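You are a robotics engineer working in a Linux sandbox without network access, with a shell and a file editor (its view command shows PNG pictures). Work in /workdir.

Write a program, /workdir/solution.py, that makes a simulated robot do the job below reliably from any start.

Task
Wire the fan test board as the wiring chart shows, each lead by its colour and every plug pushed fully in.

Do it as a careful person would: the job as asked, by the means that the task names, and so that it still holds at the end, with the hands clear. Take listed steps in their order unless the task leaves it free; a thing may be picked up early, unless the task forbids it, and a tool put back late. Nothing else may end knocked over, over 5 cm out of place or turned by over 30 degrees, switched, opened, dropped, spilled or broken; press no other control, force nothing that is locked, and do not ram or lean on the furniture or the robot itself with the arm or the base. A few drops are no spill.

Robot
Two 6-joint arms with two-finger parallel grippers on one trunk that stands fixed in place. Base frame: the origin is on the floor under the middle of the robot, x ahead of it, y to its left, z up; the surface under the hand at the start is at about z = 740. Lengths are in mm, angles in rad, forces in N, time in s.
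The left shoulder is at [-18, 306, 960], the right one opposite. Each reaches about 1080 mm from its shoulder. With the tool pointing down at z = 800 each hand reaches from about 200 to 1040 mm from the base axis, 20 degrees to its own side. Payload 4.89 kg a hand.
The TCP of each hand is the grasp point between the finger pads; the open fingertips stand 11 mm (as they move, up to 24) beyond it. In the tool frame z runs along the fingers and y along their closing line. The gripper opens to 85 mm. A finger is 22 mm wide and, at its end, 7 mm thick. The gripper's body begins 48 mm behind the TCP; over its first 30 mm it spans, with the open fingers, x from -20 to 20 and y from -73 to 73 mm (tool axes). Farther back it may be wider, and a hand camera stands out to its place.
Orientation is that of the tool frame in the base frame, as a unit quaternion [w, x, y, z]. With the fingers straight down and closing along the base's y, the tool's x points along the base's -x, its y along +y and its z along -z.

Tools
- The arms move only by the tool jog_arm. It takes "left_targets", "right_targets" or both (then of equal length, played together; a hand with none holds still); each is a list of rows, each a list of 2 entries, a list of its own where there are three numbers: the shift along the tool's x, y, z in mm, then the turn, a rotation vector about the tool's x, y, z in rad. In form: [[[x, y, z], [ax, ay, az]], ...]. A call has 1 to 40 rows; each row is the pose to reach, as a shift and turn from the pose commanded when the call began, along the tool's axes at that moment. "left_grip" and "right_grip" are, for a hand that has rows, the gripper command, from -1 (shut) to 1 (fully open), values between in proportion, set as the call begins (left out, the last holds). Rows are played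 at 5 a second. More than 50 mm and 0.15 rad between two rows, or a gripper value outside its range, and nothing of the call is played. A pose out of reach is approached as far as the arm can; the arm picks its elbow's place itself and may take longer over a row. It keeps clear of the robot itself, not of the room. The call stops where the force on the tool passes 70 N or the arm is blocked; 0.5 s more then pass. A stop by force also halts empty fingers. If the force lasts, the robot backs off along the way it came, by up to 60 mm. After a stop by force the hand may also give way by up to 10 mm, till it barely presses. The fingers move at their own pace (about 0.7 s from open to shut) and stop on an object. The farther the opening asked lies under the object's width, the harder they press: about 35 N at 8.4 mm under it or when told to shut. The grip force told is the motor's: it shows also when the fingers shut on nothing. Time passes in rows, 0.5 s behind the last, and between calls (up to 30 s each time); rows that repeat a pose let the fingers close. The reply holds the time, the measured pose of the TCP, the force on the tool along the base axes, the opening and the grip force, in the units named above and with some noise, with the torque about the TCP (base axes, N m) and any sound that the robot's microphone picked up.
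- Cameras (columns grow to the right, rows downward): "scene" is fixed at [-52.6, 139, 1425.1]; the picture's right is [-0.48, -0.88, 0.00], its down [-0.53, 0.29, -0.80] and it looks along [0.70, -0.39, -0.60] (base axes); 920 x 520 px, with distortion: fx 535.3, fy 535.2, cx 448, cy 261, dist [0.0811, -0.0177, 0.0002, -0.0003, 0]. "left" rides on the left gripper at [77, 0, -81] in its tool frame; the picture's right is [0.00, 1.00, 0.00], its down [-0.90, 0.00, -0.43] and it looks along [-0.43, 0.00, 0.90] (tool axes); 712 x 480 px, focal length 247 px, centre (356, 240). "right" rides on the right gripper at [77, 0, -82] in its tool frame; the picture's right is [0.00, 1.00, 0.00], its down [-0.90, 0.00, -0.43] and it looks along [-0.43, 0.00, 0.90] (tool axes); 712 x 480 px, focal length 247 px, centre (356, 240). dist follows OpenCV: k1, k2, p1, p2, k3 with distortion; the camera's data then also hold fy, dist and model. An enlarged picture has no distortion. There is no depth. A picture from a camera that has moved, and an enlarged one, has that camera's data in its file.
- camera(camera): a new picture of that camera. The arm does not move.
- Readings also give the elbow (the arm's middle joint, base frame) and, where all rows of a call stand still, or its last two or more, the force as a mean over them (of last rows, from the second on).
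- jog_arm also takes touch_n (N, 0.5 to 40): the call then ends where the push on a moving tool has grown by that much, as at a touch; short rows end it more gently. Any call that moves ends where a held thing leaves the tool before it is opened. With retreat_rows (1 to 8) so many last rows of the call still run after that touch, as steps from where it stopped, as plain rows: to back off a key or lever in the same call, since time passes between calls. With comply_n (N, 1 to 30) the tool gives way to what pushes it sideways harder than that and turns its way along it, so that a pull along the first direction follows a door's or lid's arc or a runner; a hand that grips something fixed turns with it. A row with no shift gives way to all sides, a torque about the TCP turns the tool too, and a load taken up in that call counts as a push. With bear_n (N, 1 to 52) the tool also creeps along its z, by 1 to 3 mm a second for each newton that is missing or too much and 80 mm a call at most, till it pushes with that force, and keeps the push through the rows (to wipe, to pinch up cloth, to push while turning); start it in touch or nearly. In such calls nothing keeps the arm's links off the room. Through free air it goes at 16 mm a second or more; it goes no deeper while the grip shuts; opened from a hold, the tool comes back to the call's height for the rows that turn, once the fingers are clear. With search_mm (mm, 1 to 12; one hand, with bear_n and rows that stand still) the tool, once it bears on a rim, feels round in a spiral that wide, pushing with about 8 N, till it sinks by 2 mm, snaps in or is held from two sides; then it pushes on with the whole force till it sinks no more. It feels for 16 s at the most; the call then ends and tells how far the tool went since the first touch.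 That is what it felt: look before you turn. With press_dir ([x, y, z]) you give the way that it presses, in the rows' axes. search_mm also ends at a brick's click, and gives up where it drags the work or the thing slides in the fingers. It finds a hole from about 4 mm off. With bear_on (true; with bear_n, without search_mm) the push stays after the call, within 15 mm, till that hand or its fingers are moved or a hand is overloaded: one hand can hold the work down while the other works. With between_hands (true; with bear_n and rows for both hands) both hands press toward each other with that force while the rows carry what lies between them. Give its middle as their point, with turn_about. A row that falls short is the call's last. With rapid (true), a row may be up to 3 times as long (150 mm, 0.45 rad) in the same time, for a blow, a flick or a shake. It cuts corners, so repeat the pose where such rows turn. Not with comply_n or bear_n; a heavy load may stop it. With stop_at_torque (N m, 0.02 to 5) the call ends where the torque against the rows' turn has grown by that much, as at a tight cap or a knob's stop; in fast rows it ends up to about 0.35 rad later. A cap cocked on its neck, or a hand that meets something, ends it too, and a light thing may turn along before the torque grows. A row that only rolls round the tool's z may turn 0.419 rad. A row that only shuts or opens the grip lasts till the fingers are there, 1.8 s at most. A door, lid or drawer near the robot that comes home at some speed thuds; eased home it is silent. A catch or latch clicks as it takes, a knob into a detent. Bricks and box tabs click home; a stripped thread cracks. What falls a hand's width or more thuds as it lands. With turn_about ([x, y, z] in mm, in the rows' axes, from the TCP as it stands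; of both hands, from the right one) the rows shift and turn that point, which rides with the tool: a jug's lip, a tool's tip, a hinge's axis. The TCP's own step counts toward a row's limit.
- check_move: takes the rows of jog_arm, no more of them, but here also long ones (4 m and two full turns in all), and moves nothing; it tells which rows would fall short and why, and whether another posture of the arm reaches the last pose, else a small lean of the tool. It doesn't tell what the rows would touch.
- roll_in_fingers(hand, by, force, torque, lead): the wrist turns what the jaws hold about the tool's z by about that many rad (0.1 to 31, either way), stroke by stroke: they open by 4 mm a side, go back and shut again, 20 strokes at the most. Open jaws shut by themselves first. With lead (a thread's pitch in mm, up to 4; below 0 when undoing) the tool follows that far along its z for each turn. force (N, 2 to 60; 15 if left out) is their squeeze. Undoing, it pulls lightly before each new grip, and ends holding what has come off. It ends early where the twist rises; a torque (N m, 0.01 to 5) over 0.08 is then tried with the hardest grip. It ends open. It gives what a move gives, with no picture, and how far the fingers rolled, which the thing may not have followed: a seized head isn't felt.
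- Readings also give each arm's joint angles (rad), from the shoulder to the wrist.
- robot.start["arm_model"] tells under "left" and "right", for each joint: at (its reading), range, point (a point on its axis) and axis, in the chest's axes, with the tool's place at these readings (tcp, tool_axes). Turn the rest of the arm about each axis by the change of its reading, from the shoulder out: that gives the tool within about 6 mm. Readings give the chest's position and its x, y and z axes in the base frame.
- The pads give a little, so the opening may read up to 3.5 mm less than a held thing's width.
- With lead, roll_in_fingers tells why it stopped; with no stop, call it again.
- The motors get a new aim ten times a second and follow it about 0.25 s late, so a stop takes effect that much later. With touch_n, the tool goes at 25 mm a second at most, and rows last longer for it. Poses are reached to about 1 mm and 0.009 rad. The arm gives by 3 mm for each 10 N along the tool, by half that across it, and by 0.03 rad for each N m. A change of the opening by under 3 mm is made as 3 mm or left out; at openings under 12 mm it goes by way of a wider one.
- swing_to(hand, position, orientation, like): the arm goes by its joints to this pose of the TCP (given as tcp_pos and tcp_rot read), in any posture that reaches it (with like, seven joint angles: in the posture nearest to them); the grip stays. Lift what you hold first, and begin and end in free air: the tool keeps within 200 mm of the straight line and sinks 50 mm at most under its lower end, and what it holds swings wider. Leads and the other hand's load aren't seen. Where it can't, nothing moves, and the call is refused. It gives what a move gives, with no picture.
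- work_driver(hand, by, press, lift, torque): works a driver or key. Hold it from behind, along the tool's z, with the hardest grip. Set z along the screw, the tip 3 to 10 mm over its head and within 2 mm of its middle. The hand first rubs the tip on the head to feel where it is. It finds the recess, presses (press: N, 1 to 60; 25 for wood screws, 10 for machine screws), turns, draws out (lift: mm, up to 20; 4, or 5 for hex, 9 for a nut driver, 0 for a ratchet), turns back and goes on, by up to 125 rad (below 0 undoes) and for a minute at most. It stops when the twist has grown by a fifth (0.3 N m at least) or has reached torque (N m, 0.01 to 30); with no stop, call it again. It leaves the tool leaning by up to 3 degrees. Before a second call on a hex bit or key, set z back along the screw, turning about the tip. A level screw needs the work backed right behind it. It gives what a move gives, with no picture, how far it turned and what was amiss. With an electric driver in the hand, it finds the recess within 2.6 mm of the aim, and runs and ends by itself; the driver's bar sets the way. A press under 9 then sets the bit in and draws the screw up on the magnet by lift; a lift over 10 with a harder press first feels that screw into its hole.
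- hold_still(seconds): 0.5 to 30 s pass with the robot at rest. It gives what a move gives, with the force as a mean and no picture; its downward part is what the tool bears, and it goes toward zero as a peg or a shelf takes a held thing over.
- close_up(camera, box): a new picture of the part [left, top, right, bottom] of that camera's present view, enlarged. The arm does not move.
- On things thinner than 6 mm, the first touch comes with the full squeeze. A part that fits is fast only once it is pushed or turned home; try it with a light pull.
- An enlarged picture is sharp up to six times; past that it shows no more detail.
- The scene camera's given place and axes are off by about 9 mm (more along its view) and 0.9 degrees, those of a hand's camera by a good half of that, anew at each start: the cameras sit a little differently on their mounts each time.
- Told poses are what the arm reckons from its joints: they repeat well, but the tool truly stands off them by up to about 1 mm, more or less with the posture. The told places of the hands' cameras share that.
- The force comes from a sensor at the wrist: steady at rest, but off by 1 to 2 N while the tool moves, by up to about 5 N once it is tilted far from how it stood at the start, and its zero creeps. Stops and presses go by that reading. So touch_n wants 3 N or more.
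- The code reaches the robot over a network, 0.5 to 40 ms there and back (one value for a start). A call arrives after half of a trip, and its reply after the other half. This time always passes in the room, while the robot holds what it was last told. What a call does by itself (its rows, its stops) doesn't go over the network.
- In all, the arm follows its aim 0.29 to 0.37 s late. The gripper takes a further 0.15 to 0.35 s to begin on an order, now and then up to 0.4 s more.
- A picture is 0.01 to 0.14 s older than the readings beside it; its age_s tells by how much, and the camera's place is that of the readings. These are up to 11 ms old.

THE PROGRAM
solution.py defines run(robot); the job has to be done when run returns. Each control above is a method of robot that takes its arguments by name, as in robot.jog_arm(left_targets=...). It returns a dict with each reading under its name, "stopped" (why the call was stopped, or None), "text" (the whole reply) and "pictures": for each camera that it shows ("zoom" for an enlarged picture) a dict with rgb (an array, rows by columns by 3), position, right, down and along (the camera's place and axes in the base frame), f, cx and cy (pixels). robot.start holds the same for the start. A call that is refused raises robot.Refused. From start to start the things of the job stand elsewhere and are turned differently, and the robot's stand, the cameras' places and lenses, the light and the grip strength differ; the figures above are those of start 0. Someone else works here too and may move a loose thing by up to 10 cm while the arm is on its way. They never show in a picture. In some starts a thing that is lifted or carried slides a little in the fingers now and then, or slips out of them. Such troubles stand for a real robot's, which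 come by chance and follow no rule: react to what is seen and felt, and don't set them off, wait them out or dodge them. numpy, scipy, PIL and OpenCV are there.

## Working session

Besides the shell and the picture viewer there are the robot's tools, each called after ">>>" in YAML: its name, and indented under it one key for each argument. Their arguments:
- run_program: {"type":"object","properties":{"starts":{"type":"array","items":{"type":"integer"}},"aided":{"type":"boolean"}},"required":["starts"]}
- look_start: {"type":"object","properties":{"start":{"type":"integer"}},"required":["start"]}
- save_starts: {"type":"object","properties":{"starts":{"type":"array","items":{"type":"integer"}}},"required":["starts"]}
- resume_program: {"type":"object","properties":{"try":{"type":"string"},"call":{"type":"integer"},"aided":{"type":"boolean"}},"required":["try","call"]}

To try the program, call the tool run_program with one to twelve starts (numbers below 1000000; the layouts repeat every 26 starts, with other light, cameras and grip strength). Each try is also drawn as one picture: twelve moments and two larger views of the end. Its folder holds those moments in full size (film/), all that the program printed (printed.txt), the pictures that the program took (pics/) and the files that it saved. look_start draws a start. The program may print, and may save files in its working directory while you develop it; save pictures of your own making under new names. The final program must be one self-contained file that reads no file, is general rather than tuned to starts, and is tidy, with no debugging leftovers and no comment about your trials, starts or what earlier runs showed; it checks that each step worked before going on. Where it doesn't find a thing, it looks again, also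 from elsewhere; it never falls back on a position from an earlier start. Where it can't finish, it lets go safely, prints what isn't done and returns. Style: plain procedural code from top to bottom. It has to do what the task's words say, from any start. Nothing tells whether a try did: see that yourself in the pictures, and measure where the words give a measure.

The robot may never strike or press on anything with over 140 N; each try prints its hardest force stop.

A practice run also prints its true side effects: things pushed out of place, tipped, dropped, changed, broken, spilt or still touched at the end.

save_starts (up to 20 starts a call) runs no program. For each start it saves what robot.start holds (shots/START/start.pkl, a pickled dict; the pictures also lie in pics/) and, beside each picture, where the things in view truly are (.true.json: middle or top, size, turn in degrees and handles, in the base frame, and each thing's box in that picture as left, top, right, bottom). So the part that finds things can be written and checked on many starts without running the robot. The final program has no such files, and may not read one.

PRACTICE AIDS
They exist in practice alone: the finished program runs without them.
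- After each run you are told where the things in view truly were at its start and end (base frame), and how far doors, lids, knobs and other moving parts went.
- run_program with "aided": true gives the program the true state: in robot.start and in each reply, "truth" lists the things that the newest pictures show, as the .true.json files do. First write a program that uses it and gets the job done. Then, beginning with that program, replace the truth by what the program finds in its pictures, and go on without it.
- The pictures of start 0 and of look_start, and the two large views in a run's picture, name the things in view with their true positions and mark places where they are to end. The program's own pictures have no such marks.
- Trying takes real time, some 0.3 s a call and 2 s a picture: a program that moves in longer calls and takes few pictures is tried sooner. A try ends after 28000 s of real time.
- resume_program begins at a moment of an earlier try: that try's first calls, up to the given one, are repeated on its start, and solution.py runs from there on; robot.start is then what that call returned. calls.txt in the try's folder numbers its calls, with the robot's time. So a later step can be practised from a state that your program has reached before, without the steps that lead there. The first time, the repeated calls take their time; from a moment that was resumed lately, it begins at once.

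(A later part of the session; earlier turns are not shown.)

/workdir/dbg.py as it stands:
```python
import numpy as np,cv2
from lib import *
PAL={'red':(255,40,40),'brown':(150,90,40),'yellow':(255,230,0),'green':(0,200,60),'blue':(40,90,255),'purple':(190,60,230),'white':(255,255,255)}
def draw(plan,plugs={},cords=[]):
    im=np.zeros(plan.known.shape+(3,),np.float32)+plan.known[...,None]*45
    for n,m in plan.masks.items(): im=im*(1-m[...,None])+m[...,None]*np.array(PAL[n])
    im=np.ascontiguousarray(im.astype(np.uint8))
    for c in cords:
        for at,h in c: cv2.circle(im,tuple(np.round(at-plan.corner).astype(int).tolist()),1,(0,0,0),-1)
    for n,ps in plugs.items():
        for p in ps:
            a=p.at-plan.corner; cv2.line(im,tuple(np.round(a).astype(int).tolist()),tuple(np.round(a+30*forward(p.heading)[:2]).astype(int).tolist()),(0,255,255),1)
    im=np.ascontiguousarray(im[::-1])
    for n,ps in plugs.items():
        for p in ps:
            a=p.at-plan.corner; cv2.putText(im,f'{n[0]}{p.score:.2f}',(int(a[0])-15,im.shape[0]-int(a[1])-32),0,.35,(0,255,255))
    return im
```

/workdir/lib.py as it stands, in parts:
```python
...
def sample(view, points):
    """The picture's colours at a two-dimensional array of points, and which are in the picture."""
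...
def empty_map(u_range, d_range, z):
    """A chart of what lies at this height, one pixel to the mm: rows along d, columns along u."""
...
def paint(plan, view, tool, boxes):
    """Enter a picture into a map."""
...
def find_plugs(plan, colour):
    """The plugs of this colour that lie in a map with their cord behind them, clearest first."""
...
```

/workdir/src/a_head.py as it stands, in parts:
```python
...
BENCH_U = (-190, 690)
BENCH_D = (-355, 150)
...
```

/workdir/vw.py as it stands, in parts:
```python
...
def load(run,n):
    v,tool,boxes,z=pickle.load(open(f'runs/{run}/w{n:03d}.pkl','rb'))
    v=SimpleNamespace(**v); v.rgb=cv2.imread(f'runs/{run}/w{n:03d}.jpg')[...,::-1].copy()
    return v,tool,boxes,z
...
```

```bash
cd /workdir && python lg.py 012_start10 | cut -c1-200 | awk 'NR<130'
```

```text
 18.4 ARM right True [984.1, -325.1, 740.9] [3.2, 0.1, -0.3]
 20.5 ADVANCE brown w2
 25.4 plug_in right (200.3 -187.0 h-7 s0.94) SWITCH IN tilt 0.35 roll 0 open 24 cost 0.02
 52.1 push True h 1 8.5/5 10.3/11 13.1/13 15.2/18 delta [-0.1, 15.2, -0.1] F [-2.0, -18.0, -2.0]
 57.3 ADVANCE brown w5
 57.3 TOW brown w 5 ['(256.9 -180.6 h-55 s0.84)']
 70.1 mv r ok opening: 0 at [201.4, -221.5, 24.6] to F [1.2, -0.8, 3.3] op 3.2
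 83.2 ADVANCE brown w8
 102.1 TOW brown w 14 ['(210.1 -279.9 h-60 s0.86)']
 105.9 unconfirmed 458 6
 112.4 mv r STOP touch_n: 3.5 at [173.0, -300.7, 24.8] to [173.6, -300.9, 23.8] F [0.2, 0.3, 1.1] op 18.0 TOUCH
 115.3 mv r ok opening: 0 at [172.8, -300.7, 26.1] to F [0.0, 0.4, 0.6] op 2.5
 126.7 ADVANCE brown w17
 130.8 plug_in right (162.7 -190.0 h-16 s0.87) SUPPLY L tilt 0.22 roll 0 open 24 cost 0.83
 135.4 mv r STOP touch_n: 3.5 at [160.9, -195.6, 31.2] to [161.1, -195.2, 26.6] F [0.3, 0.9, 2.7] op 24.5 TOUCH
 138.8 FAILED SUPPLY L
 141.0 ADVANCE brown w20
 145.1 plug_in right (162.9 -190.3 h-15 s0.89) SUPPLY L tilt 0.22 roll 0 open 24 cost 0.79
 149.7 mv r STOP touch_n: 3.5 at [161.3, -195.4, 31.2] to [161.4, -195.6, 26.6] F [0.1, -0.0, 2.2] op 24.5 TOUCH
 153.1 FAILED SUPPLY L
 155.4 ADVANCE brown w23
 159.5 plug_in right (163.0 -190.4 h-14 s0.92) SUPPLY L tilt 0.22 roll 0 open 24 cost 0.76
 164.2 mv r STOP touch_n: 3.5 at [161.6, -196.4, 32.1] to [161.6, -195.7, 26.6] F [0.2, 0.2, 1.9] op 24.5 TOUCH
 167.5 FAILED SUPPLY L
 169.8 ADVANCE brown w26
 174.0 plug_in right (163.1 -190.7 h-13 s0.91) SUPPLY L tilt 0.22 roll 0 open 24 cost 1.00
 178.5 mv r STOP touch_n: 3.5 at [161.3, -196.7, 32.4] to [161.8, -196.0, 26.6] F [0.1, -0.0, 1.0] op 24.5 TOUCH
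 181.8 FAILED SUPPLY L
 184.1 ADVANCE brown w29
 184.1 TOW brown w 29 ['(162.1 -192.2 h-10 s0.72)']
 195.8 mv r STOP touch_n: 3.5 at [119.5, -261.6, 24.9] to [119.2, -261.1, 23.8] F [-0.5, 0.4, 0.8] op 18.4 TOUCH
 198.7 mv r ok opening: 0 at [119.9, -261.8, 26.1] to F [0.0, 0.0, -0.1] op 2.2
 216.7 ADVANCE brown w32
 216.7 TOW brown w 32 ['(221.9 -184.0 h-168 s0.69)']
 226.5 mv r STOP touch_n: 3.5 at [215.0, -149.0, 24.8] to [215.3, -149.3, 23.8] F [-0.4, -0.2, 0.4] op 18.0 TOUCH
 229.4 mv r ok opening: 0 at [214.2, -149.4, 25.8] to F [0.1, -0.1, 0.0] op 2.9
 234.5 mv r STOP touch_n: 9.0 at [190.5, -228.4, 44.7] to [181.9, -272.2, 43.8] F [-2.1, 4.8, 0.0] op 2.9 TOUCH
 244.2 TOW yellow w 35 ['(296.6 -122.0 h-9 s0.91)', '(249.6 -114.6 h-7 s0.77)']
 255.8 mv r STOP touch_n: 3.5 at [240.8, -313.2, 24.8] to [240.6, -313.6, 23.8] F [-0.3, -0.1, 0.7] op 18.4 TOUCH
 258.7 mv r ok opening: 0 at [239.9, -313.9, 25.8] to F [-0.2, 0.2, 0.0] op 2.5
 273.1 ADVANCE blue w38
 278.5 plug_in right (454.3 -135.0 h14 s0.95) SUPPLY N tilt 0.35 roll 0 open 24 cost 0.09
 309.0 push True h 2 7.8/9 8.9/14 13.6/15 delta [-0.5, 13.5, 0.7] F [-1.0, -15.0, 2.0]
 314.4 ADVANCE blue w41
 318.8 plug_in right (464.9 -117.6 h-68 s0.97) MOTOR COM tilt 0.22 roll 0 open 24 cost 0.16
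 327.9 mv r STOP opening: 24 at [456.5, -119.7, 121.3] to [450.3, -123.2, 60.8] F [-0.4, 0.9, 0.3] op 22.7 right hand out of reach, approached as far as the arm can: row 17 (row 17: joint 6 at its end
 330.4 FAILED MOTOR COM
 330.4 unconfirmed 28 None
 330.4 ADVANCE blue w44
 353.5 ARM left True [983.9, -325.4, 739.6] [-1.0, 4.1, -1.9]
 354.9 plug_in left (465.0 -116.9 h-69 s0.98) MOTOR COM tilt 0.5 roll 0.15 open 24 cost 0.43
 383.6 push True h 3 8.4/9 9.7/14 13.9/14 delta [-0.1, 13.8, -0.5] F [3.0, -14.0, -0.0]
 389.1 TOW green w 47 ['(380.6 -54.0 h4 s0.91)', '(332.5 -56.7 h4 s0.89)']
 400.4 mv l STOP touch_n: 3.5 at [373.1, -252.7, 25.2] to [372.7, -252.9, 23.8] F [0.4, 0.1, 0.9] op 17.6 TOUCH
 403.3 mv l ok opening: 0 at [372.8, -252.6, 26.4] to F [0.1, 0.7, 0.8] op 2.5
 420.7 ADVANCE purple w50
 426.1 plug_in left (576.4 -41.8 h36 s0.95) MOTOR AUX tilt 0.35 roll 0 open 24 cost 0.00
 450.0 push True h 4 14.5/8 delta [-0.1, 14.5, 0.2] F [3.0, -8.0, 0.0]
 455.7 ADVANCE purple w53
 460.3 plug_in left (602.1 -17.8 h-32 s0.95) CAPACITOR A tilt 0.35 roll 0 open 24 cost 0.01
 484.7 push True h 5 8.8/6 10.5/13 14.9/11 delta [-0.1, 14.9, 0.4] F [2.0, -11.0, 2.0]
 489.9 ADVANCE green w56
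 494.2 plug_in left (390.8 -262.1 h0 s0.95) CAPACITOR B tilt 0.35 roll 0 open 24 cost 0.00
 523.9 push True h 6 9.1/14 9.5/22 10.8/32 16.3/28 delta [-0.0, 16.4, 0.7] F [4.0, -29.0, 6.0]
 529.3 ADVANCE green w59
 533.3 plug_in left (314.9 -227.3 h90 s0.95) MOTOR MAIN tilt 0.35 roll 0 open 24 cost 0.03
 561.3 push True h 7 9.0/5 10.8/11 14.8/11 delta [0.2, 14.8, -0.2] F [4.0, -12.0, 0.0]
 566.5 ADVANCE red w62
 572.6 plug_in left (145.4 -216.2 h-4 s0.95) MOTOR HIGH tilt 0.5 roll 0 open 24 cost 0.31
 575.1 mv l STOP opening: 24 at [195.8, -235.9, 161.7] to [143.2, -248.2, 57.9] F [-0.6, 0.4, 0.0] op 22.7 left hand out of reach, approached as far as the arm can: row 6 (row 6: joint 3 at its end (1
 577.2 mv l STOP at [195.4, -238.2, 171.9] to [187.1, -242.1, 221.0] F [-0.3, 0.1, -0.6] op 22.7 left hand out of reach, approached as far as the arm can: row 1 (row 1: joint 3 at its end (1 is at the
 577.2 FAILED MOTOR HIGH
 580.0 ADVANCE red w65
 586.3 plug_in left (145.1 -216.2 h-4 s0.95) MOTOR HIGH tilt 0.5 roll 0 open 24 cost 0.32
 588.7 mv l STOP opening: 24 at [195.8, -235.3, 162.6] to [142.9, -248.1, 57.9] F [0.1, 0.2, 0.0] op 22.7 left hand out of reach, approached as far as the arm can: row 6 (row 6: joint 3 at its end (1 
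 590.9 mv l STOP at [196.1, -237.7, 171.8] to [187.4, -241.1, 221.7] F [-0.2, 0.2, -0.3] op 22.7 left hand out of reach, approached as far as the arm can: row 1 (row 1: joint 3 at its end (1 is at the
 590.9 FAILED MOTOR HIGH
 593.8 ADVANCE red w68
 599.7 plug_in left (145.3 -216.3 h-4 s0.94) MOTOR HIGH tilt 0.5 roll 0 open 24 cost 0.32
 602.0 mv l STOP opening: 24 at [197.7, -236.2, 165.5] to [143.0, -248.3, 57.9] F [-0.3, 0.3, -0.4] op 22.7 left hand out of reach, approached as far as the arm can: row 5 (row 5: joint 3 at its end (
 604.1 mv l STOP at [197.7, -237.3, 174.8] to [189.8, -241.0, 224.9] F [-0.4, -0.2, -0.1] op 22.7 left hand out of reach, approached as far as the arm can: row 1 (row 1: joint 3 at its end (1 is at th
 604.1 FAILED MOTOR HIGH
 606.9 ADVANCE red w71
 613.4 plug_in left (145.4 -216.1 h-4 s0.94) MOTOR HIGH tilt 0.5 roll 0 open 24 cost 0.32
 616.2 mv l STOP opening: 24 at [173.7, -236.3, 146.1] to [143.2, -248.1, 57.9] F [0.1, 0.1, 0.2] op 22.7 left hand out of reach, approached as far as the arm can: row 8 (row 8: joint 3 at its end (1 
 618.3 mv l STOP at [174.4, -237.3, 157.1] to [171.8, -238.4, 206.2] F [0.1, 0.1, 0.3] op 22.7 left hand out of reach, approached as far as the arm can: row 1 (row 1: joint 3 at its end (1 is at the s
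 618.3 FAILED MOTOR HIGH
 620.8 ADVANCE red w74
 627.4 plug_in left (145.2 -216.3 h-4 s0.94) MOTOR HIGH tilt 0.5 roll 0 open 24 cost 0.32
 630.2 mv l STOP opening: 24 at [173.1, -236.2, 146.9] to [142.9, -248.3, 57.9] F [0.1, -0.4, 0.5] op 22.7 left hand out of reach, approached as far as the arm can: row 8 (row 8: joint 3 at its end (1
 632.2 mv l STOP at [174.2, -237.2, 155.5] to [171.4, -238.4, 206.4] F [0.3, -0.2, -0.3] op 22.7 left hand out of reach, approached as far as the arm can: row 1 (row 1: joint 3 at its end (1 is at the
 632.2 FAILED MOTOR HIGH
 634.7 ADVANCE red w77
 640.6 plug_in left (145.5 -216.4 h-4 s0.95) MOTOR HIGH tilt 0.5 roll 0 open 24 cost 0.31
 643.0 mv l STOP opening: 24 at [195.9, -235.6, 162.7] to [143.2, -248.3, 57.9] F [-0.1, 0.2, 0.0] op 22.7 left hand out of reach, approached as far as the arm can: row 6 (row 6: joint 3 at its end (1
 645.1 mv l STOP at [195.3, -237.1, 172.9] to [187.3, -241.7, 221.9] F [0.0, -0.3, -0.1] op 22.7 left hand out of reach, approached as far as the arm can: row 1 (row 1: joint 3 at its end (1 is at the
 645.1 FAILED MOTOR HIGH
 648.0 ADVANCE red w80
 654.0 plug_in left (145.1 -216.1 h-4 s0.95) MOTOR HIGH tilt 0.5 roll 0 open 24 cost 0.32
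 656.4 mv l STOP opening: 24 at [196.0, -235.4, 162.1] to [142.8, -248.1, 57.9] F [0.0, -0.4, -0.1] op 22.7 left hand out of reach, approached as far as the arm can: row 6 (row 6: joint 3 at its end (
 658.5 mv l STOP at [195.8, -237.6, 171.7] to [187.4, -241.8, 221.5] F [-0.4, -0.2, -0.6] op 22.7 left hand out of reach, approached as far as the arm can: row 1 (row 1: joint 3 at its end (1 is at th
 658.5 FAILED MOTOR HIGH
 661.3 ADVANCE red w83
 667.7 plug_in left (145.3 -216.0 h-4 s0.94) MOTOR HIGH tilt 0.5 roll 0 open 24 cost 0.32
 670.5 mv l STOP opening: 24 at [173.5, -236.5, 146.0] to [143.1, -248.0, 57.9] F [-0.1, 0.1, 0.1] op 22.7 left hand out of reach, approached as far as the arm can: row 8 (row 8: joint 3 at its end (1
 672.6 mv l STOP at [174.3, -237.4, 157.2] to [171.5, -238.5, 205.9] F [0.1, 0.1, -0.2] op 22.7 left hand out of reach, approached as far as the arm can: row 1 (row 1: joint 3 at its end (1 is at the 
 672.6 FAILED MOTOR HIGH
 675.1 ADVANCE red w86
 681.1 plug_in left (145.4 -216.3 h-4 s0.95) MOTOR HIGH tilt 0.5 roll 0 open 24 cost 0.32
 683.4 mv l STOP opening: 24 at [197.3, -234.8, 165.7] to [143.1, -248.3, 57.9] F [-0.2, -0.1, -0.1] op 22.7 left hand out of reach, approached as far as the arm can: row 5 (row 5: joint 3 at its end 
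 685.4 mv l STOP at [197.9, -237.1, 173.8] to [189.3, -240.0, 224.5] F [-0.4, 0.1, -0.4] op 22.7 left hand out of reach, approached as far as the arm can: row 1 (row 1: joint 3 at its end (1 is at the
 685.4 FAILED MOTOR HIGH
 688.3 ADVANCE yellow w89
 696.3 unconfirmed 0 None
 710.2 plug_in left (296.8 -259.0 h-4 s0.92) MOTOR MED tilt 0.35 roll 0 open 24 cost 0.51
 737.6 push True h 8 9.2/8 11.0/17 15.1/15 delta [0.3, 15.2, 0.2] F [5.0, -15.0, 1.0]
 742.6 ADVANCE yellow w97
 746.0 mv l STOP at [341.1, -197.5, 420.7] to [644.9, -744.4, 660.5] F [0.2, 0.0, -0.2] op 22.7 left hand out of reach, approached as far as the arm can: row 3 (row 3: joint 3 at its end (1 is at the 
 746.0 ARM right True [984.1, -325.1, 740.9] [3.2, 0.1, -0.3]
 746.0 unconfirmed 228 1
 749.8 mv r STOP opening: 22 at [302.5, -144.9, 260.4] to [227.8, -197.8, 168.4] F [-1.1, 1.0, -0.5] op 22.7 stops so far: 1, the hardest at 70 N | the force on the tool passed its limit at 70 N (the 
 749.8 unconfirmed 36 None
 749.8 TOW yellow w 98 ['(220.2 -225.4 h15 s0.89)']
 749.8 unconfirmed 227 1
 753.0 unconfirmed 0 None
 753.0 unconfirmed 28 7
 755.4 ADVANCE yellow w101
 759.1 TOW yellow w 102 ['(220.4 -222.4 h14 s0.64)']
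 764.0 unconfirmed 0 None
```

```bash
cd /workdir && cat vw.py | head -40; python -c "
import pickle,numpy as np
s=pickle.load(open('shots/2/start.pkl','rb'))
print([k for k in s])
for n in ('left','right'):
    m=s['arm_model'][n]; print(n,np.round(m['range'],2).tolist(),np.round(m['at'],2).tolist()); print(np.round(m['point']).tolist()); print(np.round(m['axis'],2).tolist())
"; python vw.py 012_start10:4,5 012_start10:18
```

```text
import sys,pickle
from dbg import *
def load(run,n):
    v,tool,boxes,z=pickle.load(open(f'runs/{run}/w{n:03d}.pkl','rb'))
    v=SimpleNamespace(**v); v.rgb=cv2.imread(f'runs/{run}/w{n:03d}.jpg')[...,::-1].copy()
    return v,tool,boxes,z
def show(run,ns,ur=BENCH_U,dr=(-355,60),s=1,plugs=True):
    plan=None
    for n in ns:
        v,tool,boxes,z=load(run,n)
        if plan is None: plan=empty_map(BENCH_U,BENCH_D,z); raw=np.zeros(plan.known.shape+(3,),np.uint8)
        paint(plan,v,tool,boxes); rgb,seen=sample(v,plan.points); raw[seen]=rgb[seen]
    ps={c:find_plugs(plan,c) for c in CHART} if plugs else {}
    im=draw(plan,ps); raw=raw[::-1]
    sl=(slice(BENCH_D[1]-dr[1],BENCH_D[1]-dr[0]),slice(ur[0]-BENCH_U[0],ur[1]-BENCH_U[0]))
    return cv2.resize(np.hstack([raw[sl],im[sl]]),None,fx=s,fy=s),plan,ps
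if __name__=='__main__':
    ims=[]
    for a in sys.argv[1:]:
        run,ns=a.split(':'); ims.append(show(run,[int(n) for n in ns.split(',')])[0])
    cv2.imwrite('v/w.png',np.vstack(ims)[...,::-1])
['stopped', 'text', 'time_s', 'left_tcp_pos', 'left_tcp_rot', 'left_contact_force', 'left_torque', 'left_opening', 'left_grip_force', 'left_joint angles', 'left_elbow', 'right_tcp_pos', 'right_tcp_rot', 'right_contact_force', 'right_torque', 'right_opening', 'right_grip_force', 'right_joint angles', 'right_elbow', 'chest position', 'chest axes', 'pictures', 'arm_model']
left [[-2.97, 2.97], [-1.66, 1.95], [0.0, 0.0], [0.03, 2.86], [-1.15, 4.76], [-2.97, 2.97], [-3.05, 3.05]] [0.35, 0.19, 0.0, 1.44, 1.63, 1.57, 0.35]
[[60.0, 420.0, 0.0], [13.0, 290.0, 0.0], [13.0, 290.0, 0.0], [132.0, 386.0, 418.0], [500.0, 253.0, 396.0], [457.0, 134.0, 396.0], [551.0, 100.0, 296.0]]
[[0.0, 0.0, -1.0], [0.34, 0.94, 0.0], [0.0, 0.0, 0.0], [0.34, 0.94, 0.0], [-0.34, -0.94, 0.0], [0.94, -0.34, 0.0], [-0.0, 0.0, 1.0]]
right [[-2.97, 2.97], [-1.66, 1.95], [0.0, 0.0], [0.03, 2.86], [-1.15, 4.76], [-2.97, 2.97], [-3.05, 3.05]] [-0.29, -0.11, 0.0, 1.72, 1.61, 1.57, -0.29]
[[60.0, -420.0, 0.0], [100.0, -288.0, 0.0], [100.0, -288.0, 0.0], [19.0, -400.0, 423.0], [394.0, -514.0, 406.0], [431.0, -392.0, 406.0], [526.0, -421.0, 306.0]]
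[[0.0, 0.0, 1.0], [0.29, 0.96, 0.0], [0.0, 0.0, 0.0], [0.29, 0.96, 0.0], [-0.29, -0.96, 0.0], [-0.96, 0.29, -0.0], [0.0, -0.0, -1.0]]
```

View /workdir/v/w.png

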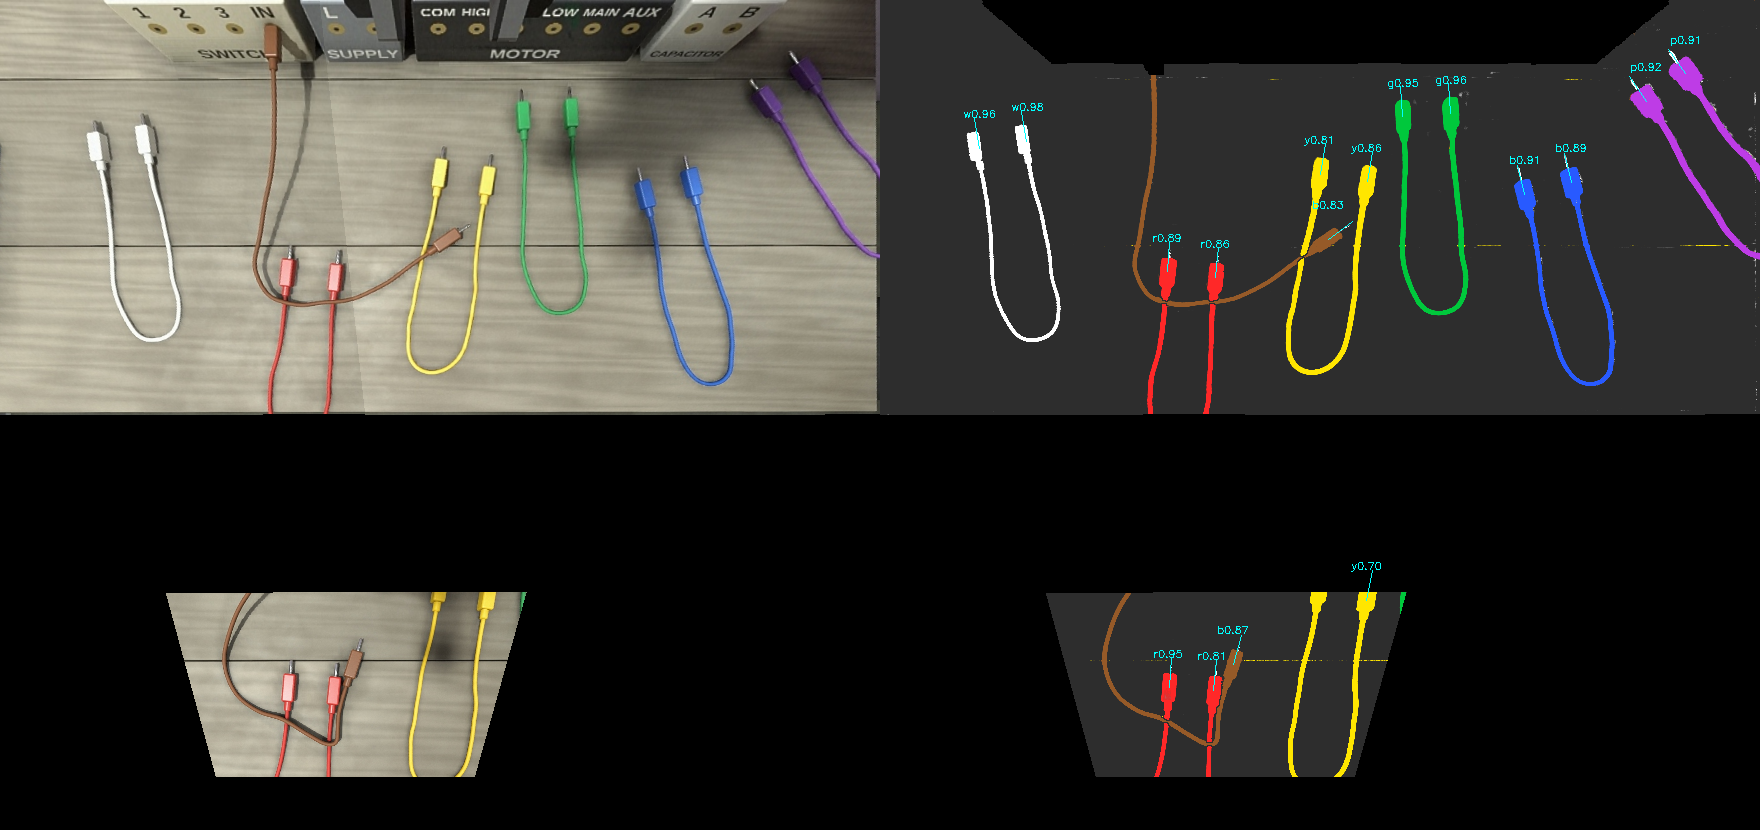

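```bash
cd /workdir && python lg.py 012_start5 750 | cut -c1-210 | awk 'NR<42'; python vw.py 012_start5:19,20 012_start5:25,26 012_start5:52,53
```

```text
 753.9 ADVANCE red w72
 753.9 TOW red w 72 ['(78.3 -248.1 h99 s0.79)']
 760.0 unconfirmed 678 None
 765.1 ADVANCE red w75
 768.9 mv l STOP at [290.2, -198.2, 417.7] to [596.6, -745.4, 659.9] F [-0.6, 0.4, -0.7] op 22.8 left hand out of reach, approached as far as the arm can: row 3 (row 3: joint 3 at its end (1 is at the shoulder)
 768.9 ARM right True [934.3, -325.1, 740.6] [5.3, 4.1, 0.1]
 768.9 unconfirmed 178 1
 773.5 unconfirmed 31 None
 773.5 ADVANCE red w78
 800.3 unconfirmed 0 None
 800.3 TOW red w 85 ['(86.2 -247.5 h99 s0.64)']
 802.8 unconfirmed 711 None
 802.8 unconfirmed 31 None
 802.8 ADVANCE red w88
 830.5 unconfirmed 0 None
 830.5 TOW red w 95 ['(85.1 -247.5 h99 s0.66)']
 832.9 unconfirmed 667 None
 832.9 unconfirmed 31 None
 832.9 ADVANCE red w98
 832.9 TOW red w 98 ['(86.4 -247.4 h99 s0.66)']
 839.3 unconfirmed 0 None
 839.3 unconfirmed 31 None
 839.3 ADVANCE red w101
 839.3 TOW red w 101 ['(85.8 -247.3 h99 s0.65)']
 845.5 unconfirmed 0 None
 845.5 unconfirmed 31 None
 845.5 ADVANCE red w104
 845.5 TOW red w 104 ['(86.2 -247.2 h99 s0.65)']
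 852.4 unconfirmed 0 None
 852.4 unconfirmed 31 None
 852.4 ADVANCE red w107
 878.7 unconfirmed 48 None
 878.7 TOW red w 114 ['(78.3 -248.7 h99 s0.95)']
 881.5 unconfirmed 712 None
 881.5 unconfirmed 31 None
 881.5 TOW yellow w 117 ['(329.1 -166.1 h130 s0.94)', '(414.1 -224.7 h176 s0.68)']
 895.8 mv r STOP touch_n: 3.5 at [371.9, -108.4, 24.6] to [372.3, -107.8, 23.8] F [0.4, -0.4, -0.5] op 18.1 TOUCH
 898.6 mv r ok opening: 0 at [372.0, -108.3, 25.8] to F [0.2, -0.8, -0.9] op 2.1
 914.2 mv r STOP at [303.2, -356.5, 64.1] to [301.4, -358.0, 88.3] F [0.4, -0.1, -0.9] op 19.9 right hand out of reach, approached as far as the arm can: row 2 (row 2: the arm would meet the other arm; short by
 914.2 unconfirmed 31 None
 914.2 ADVANCE yellow w120
```

View /workdir/v/w.png

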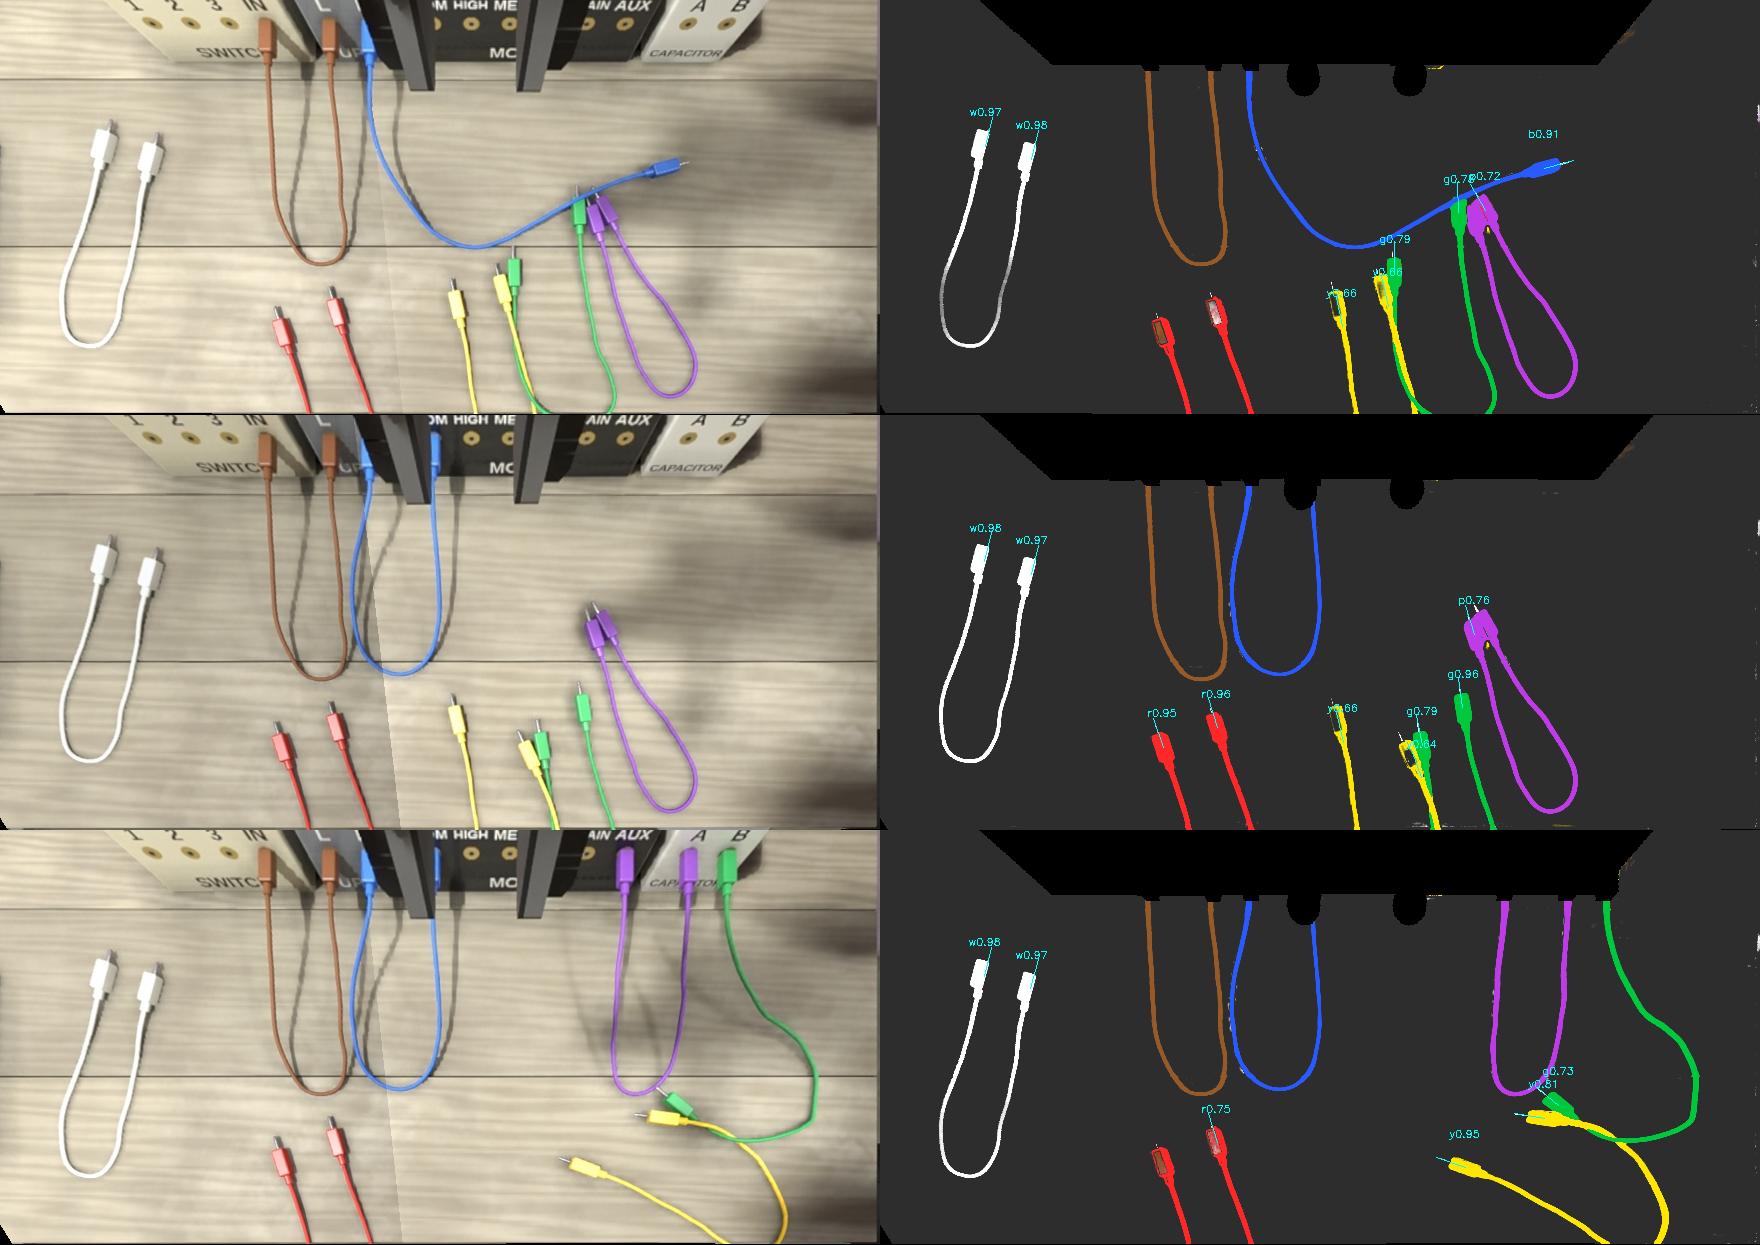

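```bash
cd /workdir && cat dbg.py | head -30; cat build.sh; cat > t1.py <<'E'
from vw import *
import time
v,tool,boxes,z=load('012_start5',19); v2=load('012_start5',20)[0]
plan=empty_map(BENCH_U,BENCH_D,z)
t=time.time(); paint(plan,v,tool,boxes); print('paint',time.time()-t)
t=time.time(); find_plugs(plan,'white'); print('find',time.time()-t)
for vv,pts in ((v,[(92,-268),(146,-247),(-86,-82),(30,-200)]),(v2,[(268,-241),(312,-228),(324,-210),(330,-280)])):
    for p in pts:
        P=np.array([[[p[0]+k,p[1],6] for k in range(-9,10,3)]],float)
        print(p,sample(vv,P)[0][0].astype(int).tolist())
E
python t1.py
```

```text
import numpy as np,cv2
from lib import *
PAL={'red':(255,40,40),'brown':(150,90,40),'yellow':(255,230,0),'green':(0,200,60),'blue':(40,90,255),'purple':(190,60,230),'white':(255,255,255)}
def draw(plan,plugs={},cords=[]):
    im=np.zeros(plan.known.shape+(3,),np.float32)+plan.known[...,None]*45
    for n,m in plan.masks.items(): im=im*(1-m[...,None])+m[...,None]*np.array(PAL[n])
    im=np.ascontiguousarray(im.astype(np.uint8))
    for c in cords:
        for at,h in c: cv2.circle(im,tuple(np.round(at-plan.corner).astype(int).tolist()),1,(0,0,0),-1)
    for n,ps in plugs.items():
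        for p in ps:
            a=p.at-plan.corner; cv2.line(im,tuple(np.round(a).astype(int).tolist()),tuple(np.round(a+30*forward(p.heading)[:2]).astype(int).tolist()),(0,255,255),1)
    im=np.ascontiguousarray(im[::-1])
    for n,ps in plugs.items():
        for p in ps:
            a=p.at-plan.corner; cv2.putText(im,f'{n[0]}{p.score:.2f}',(int(a[0])-15,im.shape[0]-int(a[1])-32),0,.35,(0,255,255))
    return im
cd /workdir; cat src/[a-f]_*.py > lib.py; if [ "$1" = final ]; then cp lib.py solution.py; else cat lib.py src/z_dbg.py > solution.py; fi; python -c "import lib"
paint 0.28153228759765625
find 0.20682430267333984
(92, -268) [[216, 149, 136], [253, 202, 198], [254, 205, 200], [255, 201, 194], [189, 65, 57], [144, 54, 47], [106, 88, 80]]
(146, -247) [[218, 161, 150], [255, 221, 216], [255, 221, 215], [255, 214, 208], [175, 62, 52], [113, 63, 55], [109, 98, 88]]
(-86, -82) [[255, 255, 252], [255, 255, 255], [255, 254, 255], [255, 255, 254], [238, 237, 227], [200, 196, 178], [192, 186, 167]]
(30, -200) [[233, 223, 197], [236, 226, 201], [240, 230, 205], [242, 232, 207], [242, 232, 207], [242, 232, 207], [245, 235, 210]]
(268, -241) [[232, 226, 166], [253, 255, 213], [255, 255, 207], [255, 255, 192], [219, 204, 118], [88, 77, 57], [176, 168, 145]]
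(312, -228) [[184, 170, 140], [255, 251, 174], [254, 254, 184], [255, 254, 178], [255, 254, 168], [190, 203, 96], [85, 169, 92]]
(324, -210) [[149, 150, 128], [123, 209, 140], [117, 240, 152], [114, 241, 150], [116, 239, 151], [66, 109, 70], [189, 181, 161]]
(330, -280) [[176, 177, 149], [235, 251, 148], [249, 233, 130], [182, 175, 148], [205, 194, 172], [212, 202, 178], [215, 205, 180]]
```

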